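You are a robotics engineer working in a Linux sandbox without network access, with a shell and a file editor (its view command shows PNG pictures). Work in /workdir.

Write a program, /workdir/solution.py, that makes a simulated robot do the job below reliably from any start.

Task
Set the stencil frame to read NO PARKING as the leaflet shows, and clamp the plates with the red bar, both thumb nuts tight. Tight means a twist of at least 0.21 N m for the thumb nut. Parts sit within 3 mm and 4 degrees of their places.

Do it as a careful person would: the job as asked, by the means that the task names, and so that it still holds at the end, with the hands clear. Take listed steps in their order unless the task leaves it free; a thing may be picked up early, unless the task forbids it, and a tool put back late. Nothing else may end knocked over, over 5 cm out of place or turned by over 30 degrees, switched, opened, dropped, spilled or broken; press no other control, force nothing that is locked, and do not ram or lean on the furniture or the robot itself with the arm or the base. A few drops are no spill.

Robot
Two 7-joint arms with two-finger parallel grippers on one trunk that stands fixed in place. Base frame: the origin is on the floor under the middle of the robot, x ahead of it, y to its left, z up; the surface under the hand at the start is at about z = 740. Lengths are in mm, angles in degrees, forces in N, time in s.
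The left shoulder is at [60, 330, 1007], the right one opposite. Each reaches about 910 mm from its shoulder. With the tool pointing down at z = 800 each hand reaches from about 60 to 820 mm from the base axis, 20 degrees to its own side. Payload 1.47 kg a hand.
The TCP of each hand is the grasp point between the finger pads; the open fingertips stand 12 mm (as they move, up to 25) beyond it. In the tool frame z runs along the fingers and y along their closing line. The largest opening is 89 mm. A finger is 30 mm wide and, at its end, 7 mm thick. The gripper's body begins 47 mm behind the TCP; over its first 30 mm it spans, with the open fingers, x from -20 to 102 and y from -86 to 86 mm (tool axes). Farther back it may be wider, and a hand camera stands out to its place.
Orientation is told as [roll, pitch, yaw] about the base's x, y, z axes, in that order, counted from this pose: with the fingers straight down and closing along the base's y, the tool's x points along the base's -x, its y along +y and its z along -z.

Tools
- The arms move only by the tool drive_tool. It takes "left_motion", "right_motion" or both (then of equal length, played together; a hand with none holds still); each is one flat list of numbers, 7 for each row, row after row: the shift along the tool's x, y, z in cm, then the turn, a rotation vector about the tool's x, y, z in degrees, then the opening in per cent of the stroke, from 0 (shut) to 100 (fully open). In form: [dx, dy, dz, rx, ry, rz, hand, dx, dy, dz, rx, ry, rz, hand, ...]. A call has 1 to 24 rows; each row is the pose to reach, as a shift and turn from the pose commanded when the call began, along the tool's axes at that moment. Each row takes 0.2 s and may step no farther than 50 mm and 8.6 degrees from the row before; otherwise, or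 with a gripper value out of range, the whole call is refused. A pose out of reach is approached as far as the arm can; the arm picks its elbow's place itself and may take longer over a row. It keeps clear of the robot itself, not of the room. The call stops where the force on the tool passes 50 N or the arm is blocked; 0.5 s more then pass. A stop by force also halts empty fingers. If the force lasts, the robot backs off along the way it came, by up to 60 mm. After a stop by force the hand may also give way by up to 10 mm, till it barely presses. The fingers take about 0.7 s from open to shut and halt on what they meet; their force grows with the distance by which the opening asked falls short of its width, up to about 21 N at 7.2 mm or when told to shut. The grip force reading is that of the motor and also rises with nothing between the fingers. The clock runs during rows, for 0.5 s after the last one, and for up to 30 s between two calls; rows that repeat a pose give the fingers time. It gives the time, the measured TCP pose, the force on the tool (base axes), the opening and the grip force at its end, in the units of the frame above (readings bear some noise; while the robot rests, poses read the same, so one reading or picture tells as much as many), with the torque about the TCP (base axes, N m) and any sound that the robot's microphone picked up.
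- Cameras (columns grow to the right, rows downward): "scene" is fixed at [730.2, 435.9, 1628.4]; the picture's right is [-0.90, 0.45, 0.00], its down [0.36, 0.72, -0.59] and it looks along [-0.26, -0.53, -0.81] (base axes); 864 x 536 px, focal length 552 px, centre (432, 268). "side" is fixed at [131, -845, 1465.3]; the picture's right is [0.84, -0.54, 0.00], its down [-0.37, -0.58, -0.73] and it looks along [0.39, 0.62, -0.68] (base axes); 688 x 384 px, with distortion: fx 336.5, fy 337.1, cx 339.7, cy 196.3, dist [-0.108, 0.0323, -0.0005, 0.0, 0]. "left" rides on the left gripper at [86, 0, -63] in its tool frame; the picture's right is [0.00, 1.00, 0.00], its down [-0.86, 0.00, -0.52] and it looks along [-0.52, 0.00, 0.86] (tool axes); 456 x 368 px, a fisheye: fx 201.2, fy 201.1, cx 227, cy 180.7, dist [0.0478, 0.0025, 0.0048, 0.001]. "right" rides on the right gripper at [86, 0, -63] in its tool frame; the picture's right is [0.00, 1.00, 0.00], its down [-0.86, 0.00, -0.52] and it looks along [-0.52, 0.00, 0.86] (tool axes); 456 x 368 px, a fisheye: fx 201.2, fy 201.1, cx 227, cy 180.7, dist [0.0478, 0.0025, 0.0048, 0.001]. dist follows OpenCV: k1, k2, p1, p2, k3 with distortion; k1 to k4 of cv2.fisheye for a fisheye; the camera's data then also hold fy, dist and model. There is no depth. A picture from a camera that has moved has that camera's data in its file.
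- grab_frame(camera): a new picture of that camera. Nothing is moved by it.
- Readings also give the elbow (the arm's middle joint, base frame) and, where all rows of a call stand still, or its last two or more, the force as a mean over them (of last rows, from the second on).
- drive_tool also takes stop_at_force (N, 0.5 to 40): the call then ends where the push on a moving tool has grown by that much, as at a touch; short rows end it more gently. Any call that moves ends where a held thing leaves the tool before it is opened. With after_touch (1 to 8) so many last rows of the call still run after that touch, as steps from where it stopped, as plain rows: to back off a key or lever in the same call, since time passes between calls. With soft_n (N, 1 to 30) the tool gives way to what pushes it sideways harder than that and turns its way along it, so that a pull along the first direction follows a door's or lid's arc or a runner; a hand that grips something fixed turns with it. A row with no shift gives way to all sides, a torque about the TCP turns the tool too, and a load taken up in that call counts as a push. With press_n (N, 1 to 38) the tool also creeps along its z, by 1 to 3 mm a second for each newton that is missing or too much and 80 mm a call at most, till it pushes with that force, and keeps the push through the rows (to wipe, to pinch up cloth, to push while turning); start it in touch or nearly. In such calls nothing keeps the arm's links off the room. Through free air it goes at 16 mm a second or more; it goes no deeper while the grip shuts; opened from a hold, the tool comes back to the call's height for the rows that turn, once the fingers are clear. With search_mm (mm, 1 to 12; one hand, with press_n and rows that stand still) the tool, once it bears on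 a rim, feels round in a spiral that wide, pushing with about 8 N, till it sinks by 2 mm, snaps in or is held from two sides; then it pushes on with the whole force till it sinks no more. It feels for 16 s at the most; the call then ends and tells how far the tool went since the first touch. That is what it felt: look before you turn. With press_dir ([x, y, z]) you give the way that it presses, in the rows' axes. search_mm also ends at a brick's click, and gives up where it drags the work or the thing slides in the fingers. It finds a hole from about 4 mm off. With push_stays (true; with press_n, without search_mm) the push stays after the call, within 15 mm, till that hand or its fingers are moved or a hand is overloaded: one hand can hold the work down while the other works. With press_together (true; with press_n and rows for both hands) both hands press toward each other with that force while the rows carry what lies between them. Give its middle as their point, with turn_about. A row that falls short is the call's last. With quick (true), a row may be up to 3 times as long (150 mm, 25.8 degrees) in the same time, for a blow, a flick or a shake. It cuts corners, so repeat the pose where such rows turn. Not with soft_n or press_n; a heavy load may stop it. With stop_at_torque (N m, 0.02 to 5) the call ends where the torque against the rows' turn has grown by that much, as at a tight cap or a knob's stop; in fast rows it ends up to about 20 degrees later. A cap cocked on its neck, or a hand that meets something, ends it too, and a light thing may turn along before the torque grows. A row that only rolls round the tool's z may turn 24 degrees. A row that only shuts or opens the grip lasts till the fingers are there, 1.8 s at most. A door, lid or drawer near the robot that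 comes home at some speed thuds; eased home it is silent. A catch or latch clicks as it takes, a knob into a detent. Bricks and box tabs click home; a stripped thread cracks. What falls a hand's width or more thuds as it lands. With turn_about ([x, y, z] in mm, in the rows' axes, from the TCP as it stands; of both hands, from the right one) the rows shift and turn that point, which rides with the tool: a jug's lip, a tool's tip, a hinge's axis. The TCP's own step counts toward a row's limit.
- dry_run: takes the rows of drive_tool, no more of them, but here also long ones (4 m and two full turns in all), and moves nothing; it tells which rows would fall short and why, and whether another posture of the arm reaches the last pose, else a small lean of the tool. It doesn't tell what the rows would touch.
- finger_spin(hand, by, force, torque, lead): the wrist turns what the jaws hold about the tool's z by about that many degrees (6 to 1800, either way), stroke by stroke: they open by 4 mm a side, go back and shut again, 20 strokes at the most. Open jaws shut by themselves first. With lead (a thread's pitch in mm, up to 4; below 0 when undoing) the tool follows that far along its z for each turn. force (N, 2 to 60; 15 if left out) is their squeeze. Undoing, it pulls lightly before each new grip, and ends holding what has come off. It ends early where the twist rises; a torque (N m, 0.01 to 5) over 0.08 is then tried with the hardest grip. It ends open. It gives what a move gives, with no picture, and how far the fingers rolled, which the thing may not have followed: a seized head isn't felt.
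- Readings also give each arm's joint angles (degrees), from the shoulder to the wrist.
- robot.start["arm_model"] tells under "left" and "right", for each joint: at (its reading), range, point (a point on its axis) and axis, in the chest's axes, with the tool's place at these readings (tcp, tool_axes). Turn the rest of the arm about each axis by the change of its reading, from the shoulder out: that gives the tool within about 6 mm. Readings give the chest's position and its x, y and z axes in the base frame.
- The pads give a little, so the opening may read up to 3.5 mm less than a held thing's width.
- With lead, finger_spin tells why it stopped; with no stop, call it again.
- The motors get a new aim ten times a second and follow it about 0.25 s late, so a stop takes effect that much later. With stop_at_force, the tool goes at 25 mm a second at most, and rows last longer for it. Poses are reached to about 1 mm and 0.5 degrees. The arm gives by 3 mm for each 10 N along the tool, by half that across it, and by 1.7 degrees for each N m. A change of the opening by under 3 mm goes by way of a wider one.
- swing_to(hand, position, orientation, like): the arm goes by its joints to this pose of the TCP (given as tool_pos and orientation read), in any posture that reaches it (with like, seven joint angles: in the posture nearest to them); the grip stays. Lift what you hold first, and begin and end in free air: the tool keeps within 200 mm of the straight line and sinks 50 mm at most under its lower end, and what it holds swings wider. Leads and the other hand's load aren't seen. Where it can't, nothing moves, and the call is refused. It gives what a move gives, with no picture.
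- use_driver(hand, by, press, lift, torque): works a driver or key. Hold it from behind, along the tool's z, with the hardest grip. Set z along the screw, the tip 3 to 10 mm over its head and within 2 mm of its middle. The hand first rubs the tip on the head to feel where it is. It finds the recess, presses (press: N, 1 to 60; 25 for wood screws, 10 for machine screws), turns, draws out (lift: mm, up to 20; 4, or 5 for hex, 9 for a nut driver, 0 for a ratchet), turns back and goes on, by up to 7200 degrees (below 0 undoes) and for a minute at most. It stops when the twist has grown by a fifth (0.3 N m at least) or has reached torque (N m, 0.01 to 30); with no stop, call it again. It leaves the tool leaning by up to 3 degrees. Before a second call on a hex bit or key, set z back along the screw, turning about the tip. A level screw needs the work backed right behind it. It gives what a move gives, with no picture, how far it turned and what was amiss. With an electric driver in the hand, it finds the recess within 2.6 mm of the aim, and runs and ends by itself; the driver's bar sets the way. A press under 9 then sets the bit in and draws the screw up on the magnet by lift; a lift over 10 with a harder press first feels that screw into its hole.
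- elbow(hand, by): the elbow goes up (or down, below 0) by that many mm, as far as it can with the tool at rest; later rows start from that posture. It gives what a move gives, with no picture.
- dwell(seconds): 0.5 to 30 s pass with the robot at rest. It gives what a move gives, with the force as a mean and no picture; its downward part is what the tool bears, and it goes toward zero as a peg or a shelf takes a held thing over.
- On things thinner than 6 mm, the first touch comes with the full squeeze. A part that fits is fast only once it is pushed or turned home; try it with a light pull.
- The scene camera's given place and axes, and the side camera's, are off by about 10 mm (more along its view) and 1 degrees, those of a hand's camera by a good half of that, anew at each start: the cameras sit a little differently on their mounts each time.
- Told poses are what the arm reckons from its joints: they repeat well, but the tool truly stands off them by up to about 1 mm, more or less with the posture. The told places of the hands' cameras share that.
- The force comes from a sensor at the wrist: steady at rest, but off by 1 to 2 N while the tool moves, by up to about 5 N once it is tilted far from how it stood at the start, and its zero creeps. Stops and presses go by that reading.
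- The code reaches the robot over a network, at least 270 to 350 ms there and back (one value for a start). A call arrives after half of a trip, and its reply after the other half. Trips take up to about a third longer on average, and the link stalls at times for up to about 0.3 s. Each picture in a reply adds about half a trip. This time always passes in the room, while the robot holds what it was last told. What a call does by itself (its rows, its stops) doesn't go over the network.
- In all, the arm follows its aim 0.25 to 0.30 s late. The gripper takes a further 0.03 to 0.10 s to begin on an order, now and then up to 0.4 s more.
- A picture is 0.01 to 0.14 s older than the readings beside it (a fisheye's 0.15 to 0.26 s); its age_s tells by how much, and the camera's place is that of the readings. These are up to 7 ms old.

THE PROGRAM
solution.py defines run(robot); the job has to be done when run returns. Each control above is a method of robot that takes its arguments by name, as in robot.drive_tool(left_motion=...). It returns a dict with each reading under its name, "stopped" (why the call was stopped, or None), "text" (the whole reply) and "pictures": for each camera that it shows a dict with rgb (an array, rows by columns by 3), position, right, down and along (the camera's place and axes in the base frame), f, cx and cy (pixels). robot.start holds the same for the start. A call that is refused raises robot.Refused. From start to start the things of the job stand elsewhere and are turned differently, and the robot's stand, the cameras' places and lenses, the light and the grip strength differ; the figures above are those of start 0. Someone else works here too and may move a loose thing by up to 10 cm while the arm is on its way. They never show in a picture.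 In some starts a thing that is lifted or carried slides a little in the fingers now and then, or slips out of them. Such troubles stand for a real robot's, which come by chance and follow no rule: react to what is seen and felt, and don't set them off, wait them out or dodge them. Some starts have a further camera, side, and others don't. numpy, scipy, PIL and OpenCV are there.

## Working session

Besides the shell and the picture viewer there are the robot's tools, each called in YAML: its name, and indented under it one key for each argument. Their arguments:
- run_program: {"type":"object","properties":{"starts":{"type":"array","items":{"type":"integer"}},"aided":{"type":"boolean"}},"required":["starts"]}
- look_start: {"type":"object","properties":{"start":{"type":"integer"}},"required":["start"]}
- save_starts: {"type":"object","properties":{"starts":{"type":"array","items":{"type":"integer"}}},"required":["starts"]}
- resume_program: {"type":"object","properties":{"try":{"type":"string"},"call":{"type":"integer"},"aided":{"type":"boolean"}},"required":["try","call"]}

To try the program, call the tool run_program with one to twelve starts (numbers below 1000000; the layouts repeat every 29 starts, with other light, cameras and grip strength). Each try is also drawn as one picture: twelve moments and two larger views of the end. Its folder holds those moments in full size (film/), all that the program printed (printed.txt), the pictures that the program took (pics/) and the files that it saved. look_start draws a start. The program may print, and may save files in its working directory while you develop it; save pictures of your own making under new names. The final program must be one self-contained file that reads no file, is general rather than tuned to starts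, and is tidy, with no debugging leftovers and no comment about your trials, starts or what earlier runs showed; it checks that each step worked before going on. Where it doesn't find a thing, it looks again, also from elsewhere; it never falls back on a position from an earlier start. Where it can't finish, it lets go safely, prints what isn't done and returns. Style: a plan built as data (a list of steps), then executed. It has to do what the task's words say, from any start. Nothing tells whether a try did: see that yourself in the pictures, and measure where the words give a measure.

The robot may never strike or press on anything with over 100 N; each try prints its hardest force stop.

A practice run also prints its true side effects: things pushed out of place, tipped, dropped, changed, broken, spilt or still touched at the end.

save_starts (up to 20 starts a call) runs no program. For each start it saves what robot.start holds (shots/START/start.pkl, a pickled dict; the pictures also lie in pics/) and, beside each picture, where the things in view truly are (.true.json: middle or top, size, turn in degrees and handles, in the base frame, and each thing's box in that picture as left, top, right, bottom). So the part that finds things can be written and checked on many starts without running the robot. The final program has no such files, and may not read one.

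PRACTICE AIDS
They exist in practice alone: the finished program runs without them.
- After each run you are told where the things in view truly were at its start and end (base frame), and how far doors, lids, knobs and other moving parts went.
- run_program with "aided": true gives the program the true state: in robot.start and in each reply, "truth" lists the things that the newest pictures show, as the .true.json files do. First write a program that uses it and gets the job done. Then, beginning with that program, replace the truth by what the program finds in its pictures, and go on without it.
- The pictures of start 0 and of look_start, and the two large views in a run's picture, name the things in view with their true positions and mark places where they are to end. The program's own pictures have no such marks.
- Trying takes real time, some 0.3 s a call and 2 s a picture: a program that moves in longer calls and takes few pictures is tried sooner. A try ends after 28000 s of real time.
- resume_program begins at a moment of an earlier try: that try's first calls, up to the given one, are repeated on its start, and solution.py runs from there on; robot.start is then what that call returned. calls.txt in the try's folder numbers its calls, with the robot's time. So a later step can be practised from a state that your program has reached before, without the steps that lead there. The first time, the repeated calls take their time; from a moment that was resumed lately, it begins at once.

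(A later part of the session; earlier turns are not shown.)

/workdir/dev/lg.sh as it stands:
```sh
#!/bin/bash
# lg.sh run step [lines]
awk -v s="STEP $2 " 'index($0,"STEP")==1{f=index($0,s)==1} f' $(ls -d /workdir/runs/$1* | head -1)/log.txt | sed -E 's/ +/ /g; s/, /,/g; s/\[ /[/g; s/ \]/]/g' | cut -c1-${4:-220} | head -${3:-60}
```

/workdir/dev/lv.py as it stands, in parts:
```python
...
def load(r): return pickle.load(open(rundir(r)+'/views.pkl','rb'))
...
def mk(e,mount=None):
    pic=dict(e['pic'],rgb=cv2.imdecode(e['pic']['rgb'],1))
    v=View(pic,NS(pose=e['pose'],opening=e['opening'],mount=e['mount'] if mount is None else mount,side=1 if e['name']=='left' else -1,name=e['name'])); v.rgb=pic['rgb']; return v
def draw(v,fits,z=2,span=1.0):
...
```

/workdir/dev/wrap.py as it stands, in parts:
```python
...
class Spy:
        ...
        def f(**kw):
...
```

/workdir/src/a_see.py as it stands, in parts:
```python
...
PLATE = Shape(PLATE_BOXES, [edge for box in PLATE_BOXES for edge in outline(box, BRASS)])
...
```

run_program:
  starts: [584,32,7001,63,7099,7096,7041,111,7078,7006,7023,7114]

```text
start 584: the program ran to its end; ended at 397 s after 172 calls; force stops 0; side effects: none; picture: runs/027_start584/film.png
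truly, at the start (base frame, mm): stencil frame middle [516.0, -124.0, 758.0], turned -88.0 degrees; letter n plate middle [520.0, 331.0, 750.0], turned -108.0 degrees; letter o plate middle [661.0, -313.0, 750.0], turned -93.0 degrees; blank plate middle [654.0, -28.0, 750.0], turned -59.0 degrees; letter p plate middle [663.0, 228.0, 750.0], turned -114.0 degrees; letter a plate middle [686.0, -439.0, 750.0], turned -92.0 degrees; letter r plate middle [692.0, 85.0, 750.0], turned -54.0 degrees; letter k plate middle [655.0, -123.0, 750.0], turned -81.0 degrees; letter i plate middle [385.0, -485.0, 750.0], turned 119.0 degrees; letter n plate middle [631.0, -562.0, 750.0], turned -42.0 degrees; letter g plate middle [643.0, -202.0, 750.0], turned -89.0 degrees; clamp bar middle [421.0, -73.0, 748.0], turned -90.0 degrees; thumb nut middle [350.0, 3.0, 749.0], turned -17.0 degrees; thumb nut middle [539.0, -605.0, 749.0], turned 150.0 degrees
truly, at the end (base frame, mm): stencil frame middle [516.0, -123.0, 758.0], turned -88.0 degrees; letter n plate middle [509.0, 106.0, 755.0], turned -88.0 degrees; letter o plate middle [510.0, 55.0, 755.0], turned -88.0 degrees; blank plate middle [512.0, 5.0, 755.0], turned -88.0 degrees; letter p plate middle [514.0, -47.0, 755.0], turned -88.0 degrees; letter a plate middle [515.0, -98.0, 755.0], turned -88.0 degrees; letter r plate middle [517.0, -149.0, 755.0], turned -89.0 degrees; letter k plate middle [518.0, -200.0, 755.0], turned -88.0 degrees; letter i plate middle [472.0, -375.0, 761.0], turned -148.0 degrees; letter n plate middle [631.0, -562.0, 750.0], turned -42.0 degrees; letter g plate middle [643.0, -202.0, 750.0], turned -89.0 degrees; clamp bar middle [421.0, -73.0, 748.0], turned -90.0 degrees; thumb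 nut middle [350.0, 3.0, 749.0], turned -17.0 degrees; thumb nut middle [539.0, -605.0, 749.0], turned 150.0 degrees
set plate 8, 'I': the move was stopped: stopped in row 20 (right hand): the held thing left the tool; the commanded pose is now the measured one
set plate 8, 'I': the part does not lie where it was seen
set plate 8, 'I': the fingers met something
set plate 8, 'I': the fingers met something
set plate 8, 'I': the fingers met something
set plate 8, 'I': the fingers met something
set plate 8, 'I': the fingers met something
set plate 8, 'I': the fingers met something
GAVE UP

start 32: the program ran to its end; ended at 452 s after 211 calls; force stops 0; side effects: none; picture: runs/027_start32/film.png
truly, at the start (base frame, mm): stencil frame middle [456.0, -68.0, 758.0], turned -91.0 degrees; letter n plate middle [728.0, 154.0, 750.0], turned -15.0 degrees; letter o plate middle [628.0, -27.0, 750.0], turned -127.0 degrees; blank plate middle [287.0, 64.0, 750.0], turned 3.0 degrees; letter p plate middle [368.0, 413.0, 750.0], turned -140.0 degrees; letter a plate middle [609.0, -263.0, 750.0], turned -98.0 degrees; letter r plate middle [527.0, 320.0, 750.0], turned 164.0 degrees; letter k plate middle [600.0, 111.0, 750.0], turned 18.0 degrees; letter i plate middle [522.0, -421.0, 750.0], turned -85.0 degrees; letter n plate middle [643.0, -381.0, 750.0], turned -89.0 degrees; letter g plate middle [608.0, -134.0, 750.0], turned 123.0 degrees; clamp bar middle [353.0, 4.0, 748.0], turned -88.0 degrees; thumb nut middle [301.0, 245.0, 749.0], turned -147.0 degrees; thumb nut middle [303.0, -446.0, 749.0], turned -46.0 degrees; leaflet middle [823.0, -149.0, 873.0], turned -89.0 degrees
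truly, at the end (base frame, mm): stencil frame middle [456.0, -68.0, 758.0], turned -91.0 degrees; letter n plate middle [462.0, 162.0, 755.0], turned -91.0 degrees; letter o plate middle [461.0, 110.0, 755.0], turned -91.0 degrees; blank plate middle [459.0, 60.0, 755.0], turned -92.0 degrees; letter p plate middle [458.0, 9.0, 755.0], turned -91.0 degrees; letter a plate middle [456.0, -43.0, 755.0], turned -91.0 degrees; letter r plate middle [456.0, -94.0, 755.0], turned -91.0 degrees; letter k plate middle [454.0, -144.0, 755.0], turned -91.0 degrees; letter i plate middle [453.0, -195.0, 755.0], turned -91.0 degrees; letter n plate middle [452.0, -247.0, 755.0], turned -91.0 degrees; letter g plate middle [451.0, -297.0, 755.0], turned -92.0 degrees; clamp bar middle [353.0, 4.0, 748.0], turned -88.0 degrees; thumb nut middle [301.0, 245.0, 749.0], turned -147.0 degrees; thumb nut middle [303.0, -446.0, 749.0], turned -46.0 degrees; leaflet middle [823.0, -149.0, 873.0], turned -89.0 degrees
set plate 8, 'I': the move was stopped: stopped in row 1 (right hand): the held thing left the tool; the commanded pose is now the measured one
set plate 10, 'G': the plate does not lie in its pocket
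set plate 10, 'G': the part does not lie where it was seen
set plate 10, 'G': the move was stopped: stopped in row 1 (right hand): the held thing left the tool; the commanded pose is now the measured one
set plate 10, 'G': the fingers met something
set plate 10, 'G': the fingers met something
set plate 10, 'G': the fingers met something
set plate 10, 'G': the fingers met something
set plate 10, 'G': the plate does not lie in its pocket
GAVE UP

start 7001: the program ran to its end; ended at 900 s after 269 calls; force stops 0; side effects: none; picture: runs/027_start7001/film.png
truly, at the start (base frame, mm): stencil frame middle [398.0, -43.0, 758.0], turned -92.0 degrees; letter n plate middle [542.0, 241.0, 750.0], turned -99.0 degrees; letter o plate middle [690.0, -362.0, 750.0], turned -20.0 degrees; blank plate middle [589.0, 136.0, 750.0], turned -88.0 degrees; letter p plate middle [334.0, 354.0, 750.0], turned -163.0 degrees; letter a plate middle [564.0, -184.0, 750.0], turned -67.0 degrees; letter r plate middle [659.0, 330.0, 750.0], turned 41.0 degrees; letter k plate middle [530.0, 35.0, 750.0], turned -85.0 degrees; letter i plate middle [565.0, -376.0, 750.0], turned 86.0 degrees; letter n plate middle [539.0, -291.0, 750.0], turned -86.0 degrees; letter g plate middle [571.0, -54.0, 750.0], turned 52.0 degrees; clamp bar middle [282.0, -32.0, 748.0], turned 88.0 degrees; thumb nut middle [629.0, 242.0, 749.0], turned -58.0 degrees; thumb nut middle [303.0, -469.0, 749.0], turned 174.0 degrees; leaflet middle [792.0, -21.0, 873.0], turned -80.0 degrees
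truly, at the end (base frame, mm): stencil frame middle [397.0, -43.0, 758.0], turned -92.0 degrees; letter n plate middle [403.0, 187.0, 755.0], turned -92.0 degrees; letter o plate middle [402.0, 135.0, 755.0], turned -92.0 degrees; blank plate middle [401.0, 84.0, 755.0], turned -92.0 degrees; letter p plate middle [399.0, 33.0, 755.0], turned -92.0 degrees; letter a plate middle [397.0, -17.0, 755.0], turned -92.0 degrees; letter r plate middle [396.0, -69.0, 755.0], turned -92.0 degrees; letter k plate middle [395.0, -120.0, 755.0], turned -92.0 degrees; letter i plate middle [393.0, -170.0, 755.0], turned -92.0 degrees; letter n plate middle [392.0, -221.0, 755.0], turned -92.0 degrees; letter g plate middle [390.0, -272.0, 755.0], turned -92.0 degrees; clamp bar middle [362.0, -42.0, 755.0], turned 88.0 degrees; thumb nut middle [371.0, 229.0, 772.0], turned 115.0 degrees; thumb nut middle [354.0, -313.0, 772.0], turned 119.0 degrees
ALL DONE calls 269 t=900.2 real=2439

start 63: the program ran to its end; ended at 1060 s after 359 calls; force stops 0; side effects: none; picture: runs/027_start63/film.png
truly, at the start (base frame, mm): stencil frame middle [560.0, -144.0, 758.0], turned -89.0 degrees; letter n plate middle [716.0, 148.0, 750.0], turned 73.0 degrees; letter o plate middle [725.0, -298.0, 750.0], turned -75.0 degrees; blank plate middle [699.0, 25.0, 750.0], turned -61.0 degrees; letter p plate middle [576.0, 263.0, 750.0], turned 35.0 degrees; letter a plate middle [716.0, -400.0, 750.0], turned -73.0 degrees; letter r plate middle [701.0, 261.0, 750.0], turned 166.0 degrees; letter k plate middle [721.0, -86.0, 750.0], turned -100.0 degrees; letter i plate middle [621.0, -548.0, 750.0], turned -122.0 degrees; letter n plate middle [816.0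, -427.0, 750.0], turned 164.0 degrees; letter g plate middle [727.0, -200.0, 750.0], turned -101.0 degrees; clamp bar middle [444.0, -77.0, 748.0], turned -89.0 degrees; thumb nut middle [498.0, 222.0, 749.0], turned 156.0 degrees; thumb nut middle [396.0, -284.0, 749.0], turned 75.0 degrees
truly, at the end (base frame, mm): stencil frame middle [559.0, -145.0, 758.0], turned -89.0 degrees; letter n plate middle [557.0, 85.0, 755.0], turned -89.0 degrees; letter o plate middle [557.0, 34.0, 755.0], turned -89.0 degrees; blank plate middle [558.0, -17.0, 755.0], turned -89.0 degrees; letter p plate middle [559.0, -68.0, 755.0], turned -89.0 degrees; letter a plate middle [559.0, -119.0, 755.0], turned -90.0 degrees; letter r plate middle [559.0, -170.0, 755.0], turned -89.0 degrees; letter k plate middle [559.0, -220.0, 755.0], turned -89.0 degrees; letter i plate middle [561.0, -272.0, 755.0], turned -89.0 degrees; letter n plate middle [561.0, -323.0, 755.0], turned -89.0 degrees; letter g plate middle [561.0, -374.0, 755.0], turned -89.0 degrees; clamp bar middle [525.0, -146.0, 755.0], turned -89.0 degrees; thumb nut middle [522.0, 126.0, 772.0], turned -150.0 degrees; thumb nut middle [528.0, -416.0, 772.0], turned -17.0 degrees
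set plate 1, 'N': the part does not lie where it was seen
set plate 2, 'O': the move was stopped: stopped in row 1 (right hand): the held thing left the tool; the commanded pose is now the measured one
set plate 2, 'O': the plate does not lie in its pocket
set plate 5, 'A': the move was stopped: stopped in row 1 (right hand): the held thing left the tool; the commanded pose is now the measured one
set plate 6, 'R': the move was stopped: stopped in row 10 (left hand): the held thing left the tool; the commanded pose is now the measured one
set plate 6, 'R': the left arm fell short
set plate 6, 'R': the part does not lie where it was seen
set plate 6, 'R': the move was stopped: stopped in row 1 (right hand): the held thing left the tool; the commanded pose is now the measured one
set plate 9, 'N': the move was stopped: stopped in row 1 (right hand): the held thing left the tool; the commanded pose is now the measured one
ALL DONE calls 359 t=1059.5 real=3132

start 7099: the program ran to its end; ended at 886 s after 284 calls; force stops 0; side effects: none; picture: runs/027_start7099/film.png
truly, at the start (base frame, mm): stencil frame middle [395.0, -73.0, 758.0], turned -93.0 degrees; letter n plate middle [512.0, 311.0, 750.0], turned -4.0 degrees; letter o plate middle [543.0, -232.0, 750.0], turned -90.0 degrees; blank plate middle [547.0, 58.0, 750.0], turned -101.0 degrees; letter p plate middle [387.0, 314.0, 750.0], turned 161.0 degrees; letter a plate middle [600.0, -310.0, 750.0], turned -81.0 degrees; letter r plate middle [666.0, 207.0, 750.0], turned -161.0 degrees; letter k plate middle [560.0, -35.0, 750.0], turned -102.0 degrees; letter i plate middle [565.0, -406.0, 750.0], turned 41.0 degrees; letter n plate middle [424.0, -512.0, 750.0],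 turned 137.0 degrees; letter g plate middle [529.0, -144.0, 750.0], turned 8.0 degrees; clamp bar middle [289.0, -57.0, 748.0], turned -89.0 degrees; thumb nut middle [289.0, 331.0, 749.0], turned -5.0 degrees; thumb nut middle [321.0, -477.0, 749.0], turned 73.0 degrees; leaflet middle [793.0, -113.0, 873.0], turned -83.0 degrees
truly, at the end (base frame, mm): stencil frame middle [394.0, -73.0, 758.0], turned -93.0 degrees; letter n plate middle [407.0, 156.0, 755.0], turned -93.0 degrees; letter o plate middle [404.0, 106.0, 755.0], turned -93.0 degrees; blank plate middle [402.0, 54.0, 755.0], turned -93.0 degrees; letter p plate middle [398.0, 3.0, 755.0], turned -93.0 degrees; letter a plate middle [395.0, -48.0, 755.0], turned -93.0 degrees; letter r plate middle [393.0, -99.0, 755.0], turned -93.0 degrees; letter k plate middle [390.0, -150.0, 755.0], turned -93.0 degrees; letter i plate middle [388.0, -200.0, 755.0], turned -93.0 degrees; letter n plate middle [386.0, -251.0, 755.0], turned -93.0 degrees; letter g plate middle [383.0, -302.0, 755.0], turned -93.0 degrees; clamp bar middle [361.0, -71.0, 755.0], turned -93.0 degrees; thumb nut middle [375.0, 199.0, 772.0], turned -121.0 degrees; thumb nut middle [346.0, -342.0, 772.0], turned 167.0 degrees
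set the second nut on its stud: the fingers closed on nothing
set the second nut on its stud: the part does not lie where it was seen
ALL DONE calls 284 t=885.8 real=2407

start 7096: the program ran to its end; ended at 950 s after 304 calls; force stops 0; side effects: none; picture: runs/027_start7096/film.png
truly, at the start (base frame, mm): stencil frame middle [443.0, -22.0, 758.0], turned -86.0 degrees; letter n plate middle [450.0, 425.0, 750.0], turned 124.0 degrees; letter o plate middle [627.0, -165.0, 750.0], turned -94.0 degrees; blank plate middle [621.0, 165.0, 750.0], turned 12.0 degrees; letter p plate middle [321.0, 348.0, 750.0], turned 37.0 degrees; letter a plate middle [661.0, -411.0, 750.0], turned -137.0 degrees; letter r plate middle [623.0, 369.0, 750.0], turned -153.0 degrees; letter k plate middle [604.0, 57.0, 750.0], turned -103.0 degrees; letter i plate middle [465.0, -440.0, 750.0], turned -33.0 degrees; letter n plate middle [652.0, -269.0, 750.0], turned -75.0 degrees; letter g plate middle [609.0, -50.0, 750.0], turned 74.0 degrees; clamp bar middle [326.0, -8.0, 748.0], turned -90.0 degrees; thumb nut middle [460.0, 331.0, 749.0], turned 65.0 degrees; thumb nut middle [279.0, -188.0, 749.0], turned 32.0 degrees
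truly, at the end (base frame, mm): stencil frame middle [441.0, -23.0, 758.0], turned -86.0 degrees; letter n plate middle [426.0, 206.0, 755.0], turned -86.0 degrees; letter o plate middle [429.0, 155.0, 755.0], turned -86.0 degrees; blank plate middle [433.0, 104.0, 755.0], turned -86.0 degrees; letter p plate middle [436.0, 53.0, 755.0], turned -86.0 degrees; letter a plate middle [439.0, 3.0, 755.0], turned -86.0 degrees; letter r plate middle [443.0, -48.0, 755.0], turned -86.0 degrees; letter k plate middle [447.0, -100.0, 755.0], turned -86.0 degrees; letter i plate middle [450.0, -150.0, 755.0], turned -86.0 degrees; letter n plate middle [453.0, -201.0, 755.0], turned -86.0 degrees; letter g plate middle [457.0, -252.0, 755.0], turned -86.0 degrees; clamp bar middle [408.0, -25.0, 755.0], turned -86.0 degrees; thumb nut middle [389.0, 245.0, 772.0], turned 162.0 degrees; thumb nut middle [426.0, -296.0, 772.0], turned -75.0 degrees
set plate 5, 'A': the part does not lie where it was seen
set plate 10, 'G': the plate does not lie in its pocket
ALL DONE calls 304 t=949.6 real=2754

start 7041: the program ran to its end; ended at 899 s after 275 calls; force stops 0; side effects: none; picture: runs/027_start7041/film.png
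truly, at the start (base frame, mm): stencil frame middle [395.0, -73.0, 758.0], turned -93.0 degrees; letter n plate middle [512.0, 311.0, 750.0], turned -4.0 degrees; letter o plate middle [543.0, -232.0, 750.0], turned -90.0 degrees; blank plate middle [547.0, 58.0, 750.0], turned -101.0 degrees; letter p plate middle [387.0, 314.0, 750.0], turned 161.0 degrees; letter a plate middle [600.0, -310.0, 750.0], turned -81.0 degrees; letter r plate middle [666.0, 207.0, 750.0], turned -161.0 degrees; letter k plate middle [560.0, -35.0, 750.0], turned -102.0 degrees; letter i plate middle [565.0, -406.0, 750.0], turned 41.0 degrees; letter n plate middle [424.0, -512.0, 750.0], turned 137.0 degrees; letter g plate middle [529.0, -144.0, 750.0], turned 8.0 degrees; clamp bar middle [289.0, -57.0, 748.0], turned -89.0 degrees; thumb nut middle [289.0, 331.0, 749.0], turned -5.0 degrees; thumb nut middle [321.0, -477.0, 749.0], turned 73.0 degrees; leaflet middle [793.0, -113.0, 873.0], turned -83.0 degrees
truly, at the end (base frame, mm): stencil frame middle [394.0, -72.0, 758.0], turned -93.0 degrees; letter n plate middle [407.0, 156.0, 755.0], turned -93.0 degrees; letter o plate middle [404.0, 106.0, 755.0], turned -93.0 degrees; blank plate middle [402.0, 55.0, 755.0], turned -93.0 degrees; letter p plate middle [399.0, 4.0, 755.0], turned -93.0 degrees; letter a plate middle [396.0, -47.0, 755.0], turned -93.0 degrees; letter r plate middle [393.0, -98.0, 755.0], turned -93.0 degrees; letter k plate middle [390.0, -149.0, 755.0], turned -93.0 degrees; letter i plate middle [388.0, -199.0, 755.0], turned -93.0 degrees; letter n plate middle [385.0, -250.0, 755.0], turned -93.0 degrees; letter g plate middle [382.0, -301.0, 755.0], turned -93.0 degrees; clamp bar middle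 [360.0, -70.0, 755.0], turned -93.0 degrees; thumb nut middle [375.0, 200.0, 772.0], turned -147.0 degrees; thumb nut middle [345.0, -341.0, 772.0], turned 18.0 degrees
set plate 10, 'G': the part does not lie where it was seen
ALL DONE calls 275 t=898.9 real=2327

start 111: the program ran to its end; ended at 973 s after 284 calls; force stops 0; side effects: none; picture: runs/027_start111/film.png
truly, at the start (base frame, mm): stencil frame middle [383.0, -2.0, 758.0], turned 92.0 degrees; letter n plate middle [592.0, 281.0, 750.0], turned -124.0 degrees; letter o plate middle [575.0, -211.0, 750.0], turned -86.0 degrees; blank plate middle [548.0, 108.0, 750.0], turned -108.0 degrees; letter p plate middle [446.0, 402.0, 750.0], turned -158.0 degrees; letter a plate middle [570.0, -298.0, 750.0], turned -77.0 degrees; letter r plate middle [340.0, 381.0, 750.0], turned 156.0 degrees; letter k plate middle [564.0, 11.0, 750.0], turned -102.0 degrees; letter i plate middle [406.0, -429.0, 750.0], turned 11.0 degrees; letter n plate middle [540.0, -416.0, 750.0], turned 32.0 degrees; letter g plate middle [581.0, -88.0, 750.0], turned 126.0 degrees; clamp bar middle [286.0, 0.0, 748.0], turned -89.0 degrees; thumb nut middle [230.0, 51.0, 749.0], turned 101.0 degrees; thumb nut middle [314.0, -427.0, 749.0], turned -42.0 degrees; leaflet middle [790.0, -43.0, 873.0], turned -79.0 degrees
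truly, at the end (base frame, mm): stencil frame middle [382.0, -1.0, 758.0], turned 92.0 degrees; letter n plate middle [376.0, 177.0, 755.0], turned 92.0 degrees; letter o plate middle [388.0, -179.0, 755.0], turned 92.0 degrees; blank plate middle [387.0, -129.0, 755.0], turned 92.0 degrees; letter p plate middle [385.0, -78.0, 755.0], turned 92.0 degrees; letter a plate middle [383.0, -26.0, 755.0], turned 92.0 degrees; letter r plate middle [381.0, 24.0, 755.0], turned 92.0 degrees; letter k plate middle [380.0, 75.0, 755.0], turned 92.0 degrees; letter i plate middle [378.0, 126.0, 755.0], turned 92.0 degrees; letter n plate middle [389.0, -231.0, 755.0], turned 92.0 degrees; letter g plate middle [375.0, 227.0, 755.0], turned 92.0 degrees; clamp bar middle [416.0, 0.0, 755.0], turned -88.0 degrees; thumb nut middle [407.0, 271.0, 772.0], turned 38.0 degrees; thumb nut middle [425.0, -271.0, 772.0], turned 151.0 degrees
set plate 1, 'N': the part does not lie where it was seen
ALL DONE calls 284 t=973.0 real=2715

start 7078: the program ran to its end; ended at 962 s after 312 calls; force stops 0; side effects: none; picture: runs/027_start7078/film.png
truly, at the start (base frame, mm): stencil frame middle [524.0, 24.0, 758.0], turned -90.0 degrees; letter n plate middle [646.0, 239.0, 750.0], turned -107.0 degrees; letter o plate middle [668.0, -105.0, 750.0], turned -87.0 degrees; blank plate middle [659.0, 89.0, 750.0], turned -95.0 degrees; letter p plate middle [379.0, 344.0, 750.0], turned 72.0 degrees; letter a plate middle [403.0, -433.0, 750.0], turned -176.0 degrees; letter r plate middle [758.0, 394.0, 750.0], turned -102.0 degrees; letter k plate middle [692.0, -209.0, 750.0], turned 139.0 degrees; letter i plate middle [511.0, -463.0, 750.0], turned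 127.0 degrees; letter n plate middle [789.0, -332.0, 750.0], turned -29.0 degrees; letter g plate middle [671.0, -4.0, 750.0], turned 54.0 degrees; clamp bar middle [378.0, -1.0, 748.0], turned -86.0 degrees; thumb nut middle [528.0, 423.0, 749.0], turned -28.0 degrees; thumb nut middle [628.0, -336.0, 749.0], turned 52.0 degrees
truly, at the end (base frame, mm): stencil frame middle [522.0, 24.0, 758.0], turned -89.0 degrees; letter n plate middle [520.0, 253.0, 755.0], turned -89.0 degrees; letter o plate middle [519.0, 202.0, 755.0], turned -89.0 degrees; blank plate middle [521.0, 151.0, 755.0], turned -89.0 degrees; letter p plate middle [521.0, 100.0, 755.0], turned -89.0 degrees; letter a plate middle [522.0, 49.0, 755.0], turned -89.0 degrees; letter r plate middle [523.0, -2.0, 755.0], turned -89.0 degrees; letter k plate middle [523.0, -52.0, 755.0], turned -90.0 degrees; letter n plate middle [524.0, -155.0, 755.0], turned -89.0 degrees; letter g plate middle [524.0, -205.0, 755.0], turned -89.0 degrees; clamp bar middle [488.0, 23.0, 755.0], turned -89.0 degrees; thumb nut middle [485.0, 294.0, 772.0], turned 60.0 degrees; thumb nut middle [491.0, -248.0, 772.0], turned -16.0 degrees
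set plate 1, 'N': the move was stopped: stopped in row 1 (left hand): the held thing left the tool; the commanded pose is now the measured one
set plate 3, ' ': the move was stopped: stopped in row 1 (left hand): the held thing left the tool; the commanded pose is now the measured one
set plate 3, ' ': the part does not lie where it was seen
ALL DONE calls 312 t=961.3 real=2714

start 7006: the program ran to its end; ended at 975 s after 302 calls; force stops 0; side effects: none; picture: runs/027_start7006/film.png
truly, at the start (base frame, mm): stencil frame middle [539.0, -145.0, 758.0], turned -94.0 degrees; letter n plate middle [791.0, 225.0, 750.0], turned -57.0 degrees; letter o plate middle [695.0, -264.0, 750.0], turned -110.0 degrees; blank plate middle [738.0, 37.0, 750.0], turned 0.0 degrees; letter p plate middle [545.0, 256.0, 750.0], turned 144.0 degrees; letter a plate middle [693.0, -366.0, 750.0], turned 116.0 degrees; letter r plate middle [710.0, 341.0, 750.0], turned -114.0 degrees; letter k plate middle [693.0, -48.0, 750.0], turned -90.0 degrees; letter i plate middle [531.0, -579.0, 750.0], turned -171.0 degrees; letter n plate middle [770.0, -467.0, 750.0], turned 87.0 degrees; letter g plate middle [704.0, -127.0, 750.0], turned 106.0 degrees; clamp bar middle [428.0, -35.0, 748.0], turned -90.0 degrees; thumb nut middle [657.0, 122.0, 749.0], turned 43.0 degrees; thumb nut middle [450.0, -558.0, 749.0], turned -61.0 degrees
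truly, at the end (base frame, mm): stencil frame middle [538.0, -145.0, 758.0], turned -94.0 degrees; letter n plate middle [554.0, 84.0, 755.0], turned -94.0 degrees; letter o plate middle [551.0, 33.0, 755.0], turned -94.0 degrees; blank plate middle [547.0, -18.0, 755.0], turned -94.0 degrees; letter p plate middle [544.0, -69.0, 755.0], turned -94.0 degrees; letter a plate middle [540.0, -120.0, 755.0], turned -94.0 degrees; letter r plate middle [537.0, -170.0, 755.0], turned -94.0 degrees; letter k plate middle [532.0, -222.0, 755.0], turned -94.0 degrees; letter i plate middle [530.0, -272.0, 755.0], turned -94.0 degrees; letter n plate middle [526.0, -323.0, 755.0], turned -94.0 degrees; letter g plate middle [522.0, -374.0, 755.0], turned -94.0 degrees; clamp bar middle [504.0, -143.0, 755.0], turned -94.0 degrees; thumb nut middle [522.0, 128.0, 772.0], turned -31.0 degrees; thumb nut middle [486.0, -413.0, 772.0], turned 79.0 degrees
set plate 8, 'I': the move was stopped: stopped in row 1 (right hand): the held thing left the tool; the commanded pose is now the measured one
ALL DONE calls 302 t=974.5 real=2768

start 7023: the program ran to its end; ended at 886 s after 293 calls; force stops 0; side effects: none; picture: runs/027_start7023/film.png
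truly, at the start (base frame, mm): stencil frame middle [560.0, -144.0, 758.0], turned -89.0 degrees; letter n plate middle [716.0, 148.0, 750.0], turned 73.0 degrees; letter o plate middle [725.0, -298.0, 750.0], turned -75.0 degrees; blank plate middle [699.0, 25.0, 750.0], turned -61.0 degrees; letter p plate middle [576.0, 263.0, 750.0], turned 35.0 degrees; letter a plate middle [716.0, -400.0, 750.0], turned -73.0 degrees; letter r plate middle [701.0, 261.0, 750.0], turned 166.0 degrees; letter k plate middle [721.0, -86.0, 750.0], turned -100.0 degrees; letter i plate middle [621.0, -548.0, 750.0], turned -122.0 degrees; letter n plate middle [816.0, -427.0, 750.0], turned 164.0 degrees; letter g plate middle [727.0, -200.0, 750.0], turned -101.0 degrees; clamp bar middle [444.0, -77.0, 748.0], turned -89.0 degrees; thumb nut middle [498.0, 222.0, 749.0], turned 156.0 degrees; thumb nut middle [396.0, -284.0, 749.0], turned 75.0 degrees
truly, at the end (base frame, mm): stencil frame middle [559.0, -144.0, 758.0], turned -89.0 degrees; letter n plate middle [556.0, 86.0, 755.0], turned -89.0 degrees; letter o plate middle [557.0, 35.0, 755.0], turned -89.0 degrees; blank plate middle [558.0, -17.0, 755.0], turned -89.0 degrees; letter p plate middle [559.0, -67.0, 755.0], turned -89.0 degrees; letter a plate middle [559.0, -118.0, 755.0], turned -89.0 degrees; letter r plate middle [560.0, -170.0, 755.0], turned -89.0 degrees; letter k plate middle [560.0, -220.0, 755.0], turned -89.0 degrees; letter i plate middle [562.0, -272.0, 755.0], turned -89.0 degrees; letter n plate middle [562.0, -323.0, 755.0], turned -89.0 degrees; letter g plate middle [563.0, -374.0, 755.0], turned -89.0 degrees; clamp bar middle [525.0, -144.0, 755.0], turned -89.0 degrees; thumb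 nut middle [521.0, 127.0, 772.0], turned 59.0 degrees; thumb nut middle [529.0, -415.0, 772.0], turned 144.0 degrees
ALL DONE calls 293 t=885.8 real=2486

start 7114: the program ran to its end; ended at 865 s after 273 calls; force stops 0; side effects: none; picture: runs/027_start7114/film.png
truly, at the start (base frame, mm): stencil frame middle [471.0, -35.0, 758.0], turned -87.0 degrees; letter n plate middle [641.0, 92.0, 750.0], turned -105.0 degrees; letter o plate middle [606.0, -221.0, 750.0], turned -74.0 degrees; blank plate middle [665.0, 325.0, 750.0], turned 72.0 degrees; letter p plate middle [422.0, 360.0, 750.0], turned -2.0 degrees; letter a plate middle [724.0, -318.0, 750.0], turned -115.0 degrees; letter r plate middle [629.0, 209.0, 750.0], turned -111.0 degrees; letter k plate middle [635.0, 5.0, 750.0], turned -87.0 degrees; letter i plate middle [395.0, -464.0, 750.0], turned 24.0 degrees; letter n plate middle [764.0, -442.0, 750.0], turned 82.0 degrees; letter g plate middle [611.0, -70.0, 750.0], turned -82.0 degrees; clamp bar middle [361.0, -24.0, 748.0], turned 93.0 degrees; thumb nut middle [513.0, 419.0, 749.0], turned 32.0 degrees; thumb nut middle [486.0, -407.0, 749.0], turned -153.0 degrees
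truly, at the end (base frame, mm): stencil frame middle [471.0, -35.0, 758.0], turned -87.0 degrees; letter n plate middle [458.0, 193.0, 755.0], turned -86.0 degrees; letter o plate middle [460.0, 143.0, 755.0], turned -87.0 degrees; blank plate middle [463.0, 92.0, 755.0], turned -87.0 degrees; letter p plate middle [466.0, 41.0, 755.0], turned -87.0 degrees; letter a plate middle [470.0, -9.0, 755.0], turned -87.0 degrees; letter r plate middle [472.0, -60.0, 755.0], turned -87.0 degrees; letter k plate middle [475.0, -111.0, 755.0], turned -87.0 degrees; letter i plate middle [478.0, -162.0, 755.0], turned -87.0 degrees; letter n plate middle [480.0, -213.0, 755.0], turned -87.0 degrees; letter g plate middle [484.0, -264.0, 755.0], turned -87.0 degrees; clamp bar middle [437.0, -38.0, 755.0], turned 93.0 degrees; thumb nut middle [421.0, 233.0, 772.0], turned 109.0 degrees; thumb nut middle [452.0, -308.0, 772.0], turned 152.0 degrees
set the first nut on its stud: the part does not lie where it was seen
ALL DONE calls 273 t=865.2 real=2520
```

```bash
cd /workdir/dev; ./lg.sh 027_start32 11 400 190 | grep -vE "miss|fit PLATE 0\.[0-6]" | head -64; grep -n "view.*check_text" ../runs/027_start7078/log.txt;  ./lg.sh 027_start7096 11 400 190 | grep -A3 "view.*set_plate"; ./lg.sh 027_start584 9 400 190 | grep -E "view|lower"
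```

```text
STEP 11 set plate 10,'G' after call 153 t=319.0 real=603
 c154 t321.8 drive go>travel>follow r [572.6,-156.8,817.9] [-0.1,0.2,-56.3] F[-0.1,-0.1,0.1] T[0.01,-0.04,-0.02] o22.0/0.0 q[1 26 19 110 -11 46 -98] 
 c155 view 38 right pick
 fit PLATE 1.00 d[-1.43 0.27 -0.17 0.04 -0.02 -0.38] at[608.9 -133.61 739.82 0.04 -0.02 123.48]
 fit PLATE 0.76 d[1.37 -0.48 -0.05 -0. 0.02 -0.31] at[608.7 -133.69 739.94 -0. 0.02 -56.45]
 fit PLATE 0.74 d[0.98 -0.47 0.58 -0.07 0.63 -0.34] at[608.49 -133.36 740.57 -0.08 0.63 -56.48]
 fit PLATE 0.74 d[0.99 -0.47 0.57 -0.07 0.62 -0.34] at[608.49 -133.37 740.56 -0.07 0.62 -56.48]
 fit PLATE 0.74 d[0.99 -0.47 0.57 -0.06 0.62 -0.33] at[608.49 -133.37 740.55 -0.06 0.62 -56.47]
 fit PLATE 0.74 d[-0.4 0. 0.65 -0.1 0.62 -0.04] at[608.48 -133.35 740.59 -0.1 0.64 -56.49]
 fit PLATE 0.74 d[-0.39 0. 0.63 -0.1 0.61 -0.04] at[608.49 -133.36 740.57 -0.11 0.64 -56.49]
 fit PLATE 0.74 d[-0.38 0. 0.61 -0.08 0.6 -0.03] at[608.5 -133.37 740.55 -0.08 0.63 -56.48]
 c156 t325.8 drive pick>take>lower r [572.6,-157.9,773.2] [-0.1,0.2,-56.4] F[0.0,-0.1,0.0] T[0.01,-0.01,-0.02] o22.0/0.1 q[2 31 18 111 -14 40 -96] 
 c157 t327.5 drive pick>take>set_grip r [572.7,-157.9,773.1] [0.0,0.2,-56.5] F[0.0,-0.4,-0.1] T[0.04,0.01,-0.03] o2.8/25.4 q[2 31 18 111 -14 40 -96] 
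 c158 t328.9 drive lift>move>follow r [572.2,-158.6,817.6] [-0.1,0.3,-56.4] F[0.0,-0.2,-1.1] T[0.01,0.03,-0.02] o2.8/25.4 q[1 26 19 111 -11 46 -97] 
 c159 t334.6 drive go>travel>follow r [511.6,-275.1,822.0] [0.0,0.1,129.2] F[0.1,-0.2,-0.8] T[0.04,-0.01,-0.02] o2.8/25.2 q[14 10 -7 131 2 39 56] 
 c160 t336.7 drive go>travel>follow r [494.3,-298.8,823.1] [-0.2,0.3,88.4] F[0.2,-0.3,-0.6] T[0.03,-0.01,-0.03] o2.8/25.2 q[16 7 -12 135 2 38 94] 
 c161 view 39 right carry
 fit PLATE 0.85 d[1.83 -0.55 2.22 0.33 -0.05 0.09] at[450.08 -299.41 791.74 0.51 -0.19 -91.53]
 fit PLATE 0.87 d[1.83 -0.56 2.24 0.3 -0.01 0.1] at[450.07 -299.41 791.75 0.49 -0.15 -91.51]
 fit PLATE 0.85 d[1.83 -0.56 2.24 0.3 0.01 0.1] at[450.07 -299.41 791.76 0.49 -0.13 -91.51]
 fit FRAME 0.89 d[-1.68 -0.45 0.09 -0. 0.02 -0.09] at[455.55 -66.27 740.09 -0. 0.02 -91.44]
 fit FRAME 0.89 d[-1.68 -0.45 0.09 -0. 0.02 -0.09] at[455.56 -66.27 740.09 -0. 0.02 -91.45]
 c162 t338.5 drive set_plate>move>follow r [493.4,-295.0,812.9] [0.3,0.1,88.5] F[0.0,0.0,-0.8] T[0.0,-0.03,-0.02] o2.8/24.6 q[16 8 -12 135 3 37 94] 
 c163 t339.9 drive touch_down>move>follow r [493.5,-294.9,785.9] [0.2,0.1,88.5] F[0.1,-0.3,-0.8] T[0.05,-0.01,-0.01] o2.8/25.1 q[16 12 -11 136 4 32 93] 
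 c164 t341.9 drive feel_for_pocket>touch_down>lower r [494.7,-294.3,783.9] [0.2,0.0,88.5] F[0.4,-0.3,-0.2] T[0.05,0.0,-0.03] o2.8/24.9 q[16 13 -11 136 4 32 93] STOP stopped in row 6 (right h
 c165 t343.0 drive touch_down>move>follow r [493.6,-296.2,785.5] [0.3,0.1,88.5] F[0.0,-0.4,-0.8] T[0.05,-0.04,-0.02] o2.8/24.9 q[16 12 -11 136 4 32 93] 
 c166 t345.6 drive feel_for_pocket>touch_down>lower r [494.3,-296.3,778.0] [0.2,0.1,88.5] F[-0.2,-0.2,0.3] T[0.0,-0.04,-0.01] o2.8/25.3 q[16 14 -11 136 5 31 92] STOP stopped in row 9 (right 
 c167 t347.1 drive set_plate>let_go>set_grip r [494.3,-296.3,778.0] [0.2,0.1,88.5] F[0.1,-0.1,0.1] T[0.01,0.01,-0.02] o14.0/0.1 q[16 14 -11 136 5 31 92] 
 c168 t348.6 drive lift>move>follow r [493.7,-296.4,823.0] [0.2,0.1,88.5] F[0.3,-0.3,-0.3] T[0.04,0.02,-0.03] o14.0/0.0 q[16 7 -12 135 2 38 94] 
 c169 view 40 right set_plate
 fit PLATE 0.95 d[1.68 2.12 3.45 1.49 -3.39 0.48] at[451.84 -297.44 747.98 1.48 -3.38 -91.01]
 fit PLATE 0.88 d[0.93 2.01 7.53 1.39 11.64 0.69] at[451.75 -296.68 752.06 1.47 11.64 -90.6]
 fit PLATE 0.96 d[4.88 1.89 11.79 1.43 -1.42 0.48] at[451.53 -300.63 756.32 1.42 -1.41 -90.99]
set plate 10,'G': the plate does not lie in its pocket
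 c170 t350.3 drive lift>move>follow r [494.1,-296.2,830.9] [0.2,0.1,88.5] F[0.2,-0.3,0.2] T[0.06,0.0,-0.02] o14.0/0.0 q[16 6 -12 135 2 40 95] 
 c171 t351.6 drive go>travel>follow r [494.4,-300.4,835.0] [-1.3,1.5,89.0] F[0.0,-0.1,-0.1] T[0.01,-0.01,-0.02] o22.0/0.1 q[17 5 -12 136 -1 38 96] 
 c172 view 41 right pick
 fit PLATE 0.89 d[-0.24 -0.27 -0.11 0.04 0. 0.77] at[451.26 -300.38 756.21 0.04 0. -90.22]
 fit PLATE 0.95 d[0.41 0.08 0.51 0.26 -0.51 -0.02] at[451.59 -301.03 756.84 1.68 -1.92 -91.02]
 fit PLATE 0.95 d[0.41 0.08 0.51 0.26 -0.5 -0.03] at[451.59 -301.03 756.84 1.68 -1.91 -91.03]
 fit PLATE 0.95 d[0.41 0.08 0.51 0.27 -0.49 -0.03] at[451.59 -301.02 756.85 1.69 -1.9 -91.03]
 fit PLATE 0.95 d[0.8 0.33 1.27 2.47 -1.52 -1.02] at[451.59 -301.18 757.48 2.52 -1.5 -91.27]
 fit PLATE 0.95 d[0.79 0.33 1.27 2.45 -1.52 -1.01] at[451.59 -301.18 757.48 2.5 -1.5 -91.26]
 fit PLATE 0.95 d[0.64 0.33 0.64 1.64 -1.91 -0.79] at[451.59 -301.03 756.85 1.69 -1.9 -91.03]
 fit PLATE 0.82 d[8.04 -0.15 -16.76 -1.37 -3.96 -0.32] at[452.23 -293.01 739.38 -2.79 -2.56 88.85]
 fit PLATE 0.82 d[7.45 -0.79 -16.96 -2.88 -2.58 -0.96] at[452.23 -293. 739.37 -2.86 -2.6 88.82]
 c173 t354.3 drive go>travel>follow r [451.8,-300.5,910.5] [0.1,0.1,89.5] F[0.3,-0.1,0.0] T[0.02,0.03,-0.01] o88.8/0.0 q[16 -11 -12 138 -3 53 97] 
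 c174 view 42 right look_round
set plate 10,'G': the part does not lie where it was seen
 c175 t363.8 drive go>travel>follow r [495.4,-296.9,819.1] [0.1,-4.9,89.5] F[0.2,0.0,0.1] T[0.0,-0.01,-0.03] o21.6/0.0 q[15 8 -13 135 11 38 85] 
 c176 view 43 right pick
 fit PLATE 0.75 d[-3.03 0.69 0. 0.03 0. -0.27] at[452.05 -291.78 739.96 0.03 0. -90.98]
 fit PLATE 0.77 d[-2.7 0.74 0.12 0.33 -1.11 -0.32] at[452.1 -292.11 740.08 0.34 -1.12 -91.03]
 fit PLATE 0.93 d[1.59 0.64 6.54 0.33 -4.72 -0.28] at[451.94 -296.4 746.5 0.35 -4.73 -91.]
 fit PLATE 0.89 d[5.1 0.52 15.06 0.25 -1.14 -0.36] at[451.77 -299.91 755.02 0.26 -1.14 -91.07]
 fit PLATE 0.75 d[-0.14 0.07 -0.58 0.32 -0.67 -0.04] at[452.12 -291.64 739.38 0.35 -0.67 -91.02]
 fit PLATE 0.93 d[4.09 -0.03 6.68 0.27 -2.47 -0.07] at[451.95 -295.87 746.64 0.3 -2.47 -91.06]
 fit PLATE 0.89 d[8.13 -0.13 15.06 0.23 -1.15 -0.09] at[451.77 -299.91 755.02 0.26 -1.15 -91.07]
 fit PLATE 0.90 d[4.48 -0.79 -2.6 -0.56 -0.4 -0.47] at[452.18 -290.33 737.35 -0.57 -0.39 88.83]
 fit PLATE 0.90 d[1.44 -0.05 -2.59 -0.65 -0.42 -0.32] at[452.17 -290.33 737.37 -0.65 -0.43 88.79]
 fit PLATE 0.90 d[1.46 -0.05 -2.66 -0.43 -0.37 -0.21] at[452.17 -290.31 737.3 -0.43 -0.37 88.89]
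 fit PLATE 0.90 d[1.45 -0.05 -2.61 -0.61 -0.41 -0.3] at[452.17 -290.33 737.35 -0.61 -0.41 88.8]
 c177 t367.7 drive pick>take>lower r [495.0,-296.0,780.6] [-0.2,-0.3,89.0] F[0.0,-0.1,0.0] T[0.02,-0.03,-0.02] o21.6/0.1 q[17 13 -12 136 6 31 91] 
 c178 t369.4 drive pick>take>set_grip r [494.5,-296.0,780.5] [-0.1,-0.3,88.9] F[-1.7,-0.2,0.3] T[0.06,0.02,-0.06] o2.8/24.9 q[17 13 -12 136 6 31 91] 
597:  c204 view 48 left check_text
619:  c207 view 49 right check_text
 c179 view 41 right set_plate
 fit PLATE 0.76 d[-0.95 -0.76 -2.93 -3.88 0.49 0.52] at[458.09 -249.13 741.61 -3.86 0.49 -85.41]
 fit PLATE 0.90 d[1.33 0.64 3.2 1.33 -1.95 -0.14] at[459.64 -251.3 747.74 1.35 -1.97 -86.08]
 fit PLATE 0.91 d[1.67 2.43 4.64 2.07 -2.82 0.24] at[461.45 -251.51 749.18 2.08 -2.85 -85.73]
--
 c193 view 44 right set_plate
 fit PLATE 0.98 d[1.76 0.63 3.11 1.67 -1.21 0.06] at[459.86 -251.63 747.9 1.69 -1.27 -85.82]
 fit PLATE 0.96 d[1.76 0.63 3.15 1.71 -1.19 0.08] at[459.87 -251.63 747.94 1.73 -1.25 -85.81]
 fit PLATE 0.96 d[1.77 0.75 3.7 2.13 -1.38 0.27] at[459.99 -251.63 748.49 2.14 -1.44 -85.62]
 c139 view 31 right pick
 c140 t292.8 drive pick>take>lower r [347.5,-505.7,772.4] [-0.2,-0.1,119.4] F[-0.2,0.2,0.5] T[-0.04,-0.04,-0.01] o22.1/0.0 q[-19 0 -12 156 0 24 29] 
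 c146 view 32 right pick
 c148 view 33 right look_round
 c150 view 34 right pick
 c151 t328.8 drive pick>take>lower r [494.1,-412.0,801.7] [0.0,-0.2,-148.5] F[-0.7,0.0,1.5] T[-0.03,-0.04,0.01] o21.6/0.0 q[-7 11 -4 134 1 35 -43] STOP stopped in row 10 (right hand): touch
 c154 view 35 right pick
 c155 t342.3 drive pick>take>lower r [495.3,-412.3,801.3] [-2.2,-2.4,-148.9] F[-0.8,0.5,1.5] T[-0.05,-0.05,0.02] o21.6/0.0 q[-7 13 -4 131 1 40 -43] STOP stopped in row 10 (right hand): touch
 c158 view 36 right pick
 c159 t355.1 drive pick>take>lower r [495.3,-411.1,801.7] [-0.9,-2.4,-147.8] F[-1.0,0.3,1.4] T[-0.03,-0.08,0.01] o21.6/0.1 q[-7 12 -3 132 0 38 -42] STOP stopped in row 9 (right hand): touch
 c162 view 37 right pick
 c163 t368.2 drive pick>take>lower r [494.7,-411.1,801.8] [0.0,-0.4,-147.9] F[-0.4,0.1,1.6] T[-0.02,0.0,0.01] o21.6/0.1 q[-7 11 -3 134 1 35 -43] STOP stopped in row 9 (right hand): touch
 c166 view 38 right pick
 c167 t381.8 drive pick>take>lower r [494.9,-410.8,801.8] [0.2,0.1,-147.9] F[-0.7,0.3,1.5] T[-0.04,-0.05,0.0] o21.6/0.3 q[-7 11 -3 134 1 35 -43] STOP stopped in row 9 (right hand): touch
 c170 view 39 right pick
 c171 t395.0 drive pick>take>lower r [494.5,-411.8,801.5] [-0.1,-0.1,-148.8] F[-0.4,0.3,1.9] T[-0.03,0.0,0.01] o21.6/0.3 q[-7 11 -3 134 1 35 -43] STOP stopped in row 9 (right hand): touch
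```

```bash
cd /workdir/dev; ./lg.sh 027_start584 9 400 190 | grep -A16 "view 34"; python3 - <<'EOF'
from lv import *
ims=[]
for r,i in (('027_start32',40),('027_start7096',41),('027_start584',34),('027_start7078',49)):
    e=load(r)[i]; F=[f for f in e['fits'] if f[0]=='PLATE']; f=max(F,key=lambda f:f[3]); ims.append(draw(mk(e),[(PLATE,f[2],f[6])],2))
cv2.imwrite('/workdir/v/a.png',np.vstack([np.hstack(ims[:2]),np.hstack(ims[2:])]))
EOF
```

```text
 c150 view 34 right pick
 fit PLATE 0.83 d[0.97 -0.22 0.17 -0.02 -0.03 -1.82] at[471.72 -374.68 749.82 -0.02 -0.03 -148.28]
 fit PLATE 0.88 d[1.45 -0.9 -0.88 -6.98 -1.79 -3.16] at[470.97 -374.42 748.71 -3.16 -1.75 -149.64]
 fit PLATE 0.86 d[1.82 -0.98 -1.58 -7.56 -2.56 -3.41] at[470.65 -374.6 748.01 -3.71 -2.53 -149.88]
 fit PLATE 0.86 d[1.83 -0.99 -1.59 -7.54 -2.56 -3.41] at[470.63 -374.59 747.99 -3.69 -2.53 -149.87]
 fit PLATE 0.88 d[0.85 -0.62 -1.8 -3.72 -2.44 -1.63] at[470.67 -374.6 748.02 -3.71 -2.52 -149.83]
 fit PLATE 0.84 d[0.84 -0.6 -1.76 -3.69 -2.42 -1.66] at[470.69 -374.61 748.06 -3.68 -2.5 -149.86]
 fit PLATE 0.86 d[0.88 -0.63 -1.81 -3.71 -2.45 -1.66] at[470.64 -374.61 748.01 -3.7 -2.53 -149.87]
 fit PLATE 0.63 d[-0.85 -0.78 0.07 0. 0.02 -2.01] at[472.37 -375.45 749.72 0. 0.02 31.52]
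 fit PLATE 0.63 d[-0.05 -1.11 1.64 7.55 -0.5 -3.71] at[473.16 -375.18 751.36 3.78 -0.52 29.83]
 fit PLATE 0.62 d[-0.38 -1.16 1.96 8.84 1.83 -4.08] at[472.89 -375.39 751.68 5. 1.85 29.48]
 fit PLATE 0.73 d[-8.2 -0.16 -13.49 5.97 14.5 -2.39] at[466.4 -379.72 736.2 1.89 14.43 30.9]
 fit PLATE 0.63 d[0.8 -0.17 1.63 3.85 -0.58 -1.71] at[473.15 -375.17 751.35 3.86 -0.5 29.79]
 fit PLATE 0.62 d[0.52 -0.23 2.03 5. 1.68 -2.12] at[472.93 -375.37 751.75 4.97 1.79 29.48]
 fit PLATE 0.73 d[-7.35 -0.55 -13.57 2.26 14.45 -1.01] at[466.39 -379.76 736.15 2.18 14.49 30.79]
 c151 t328.8 drive pick>take>lower r [494.1,-412.0,801.7] [0.0,-0.2,-148.5] F[-0.7,0.0,1.5] T[-0.03,-0.04,0.01] o21.6/0.0 q[-7 11 -4 134 1 35 -43] STOP stopped in row 10 (right hand): touch
 miss r [-0.51 -0.31 18.9 0.02 -0.17 -0.22]
```

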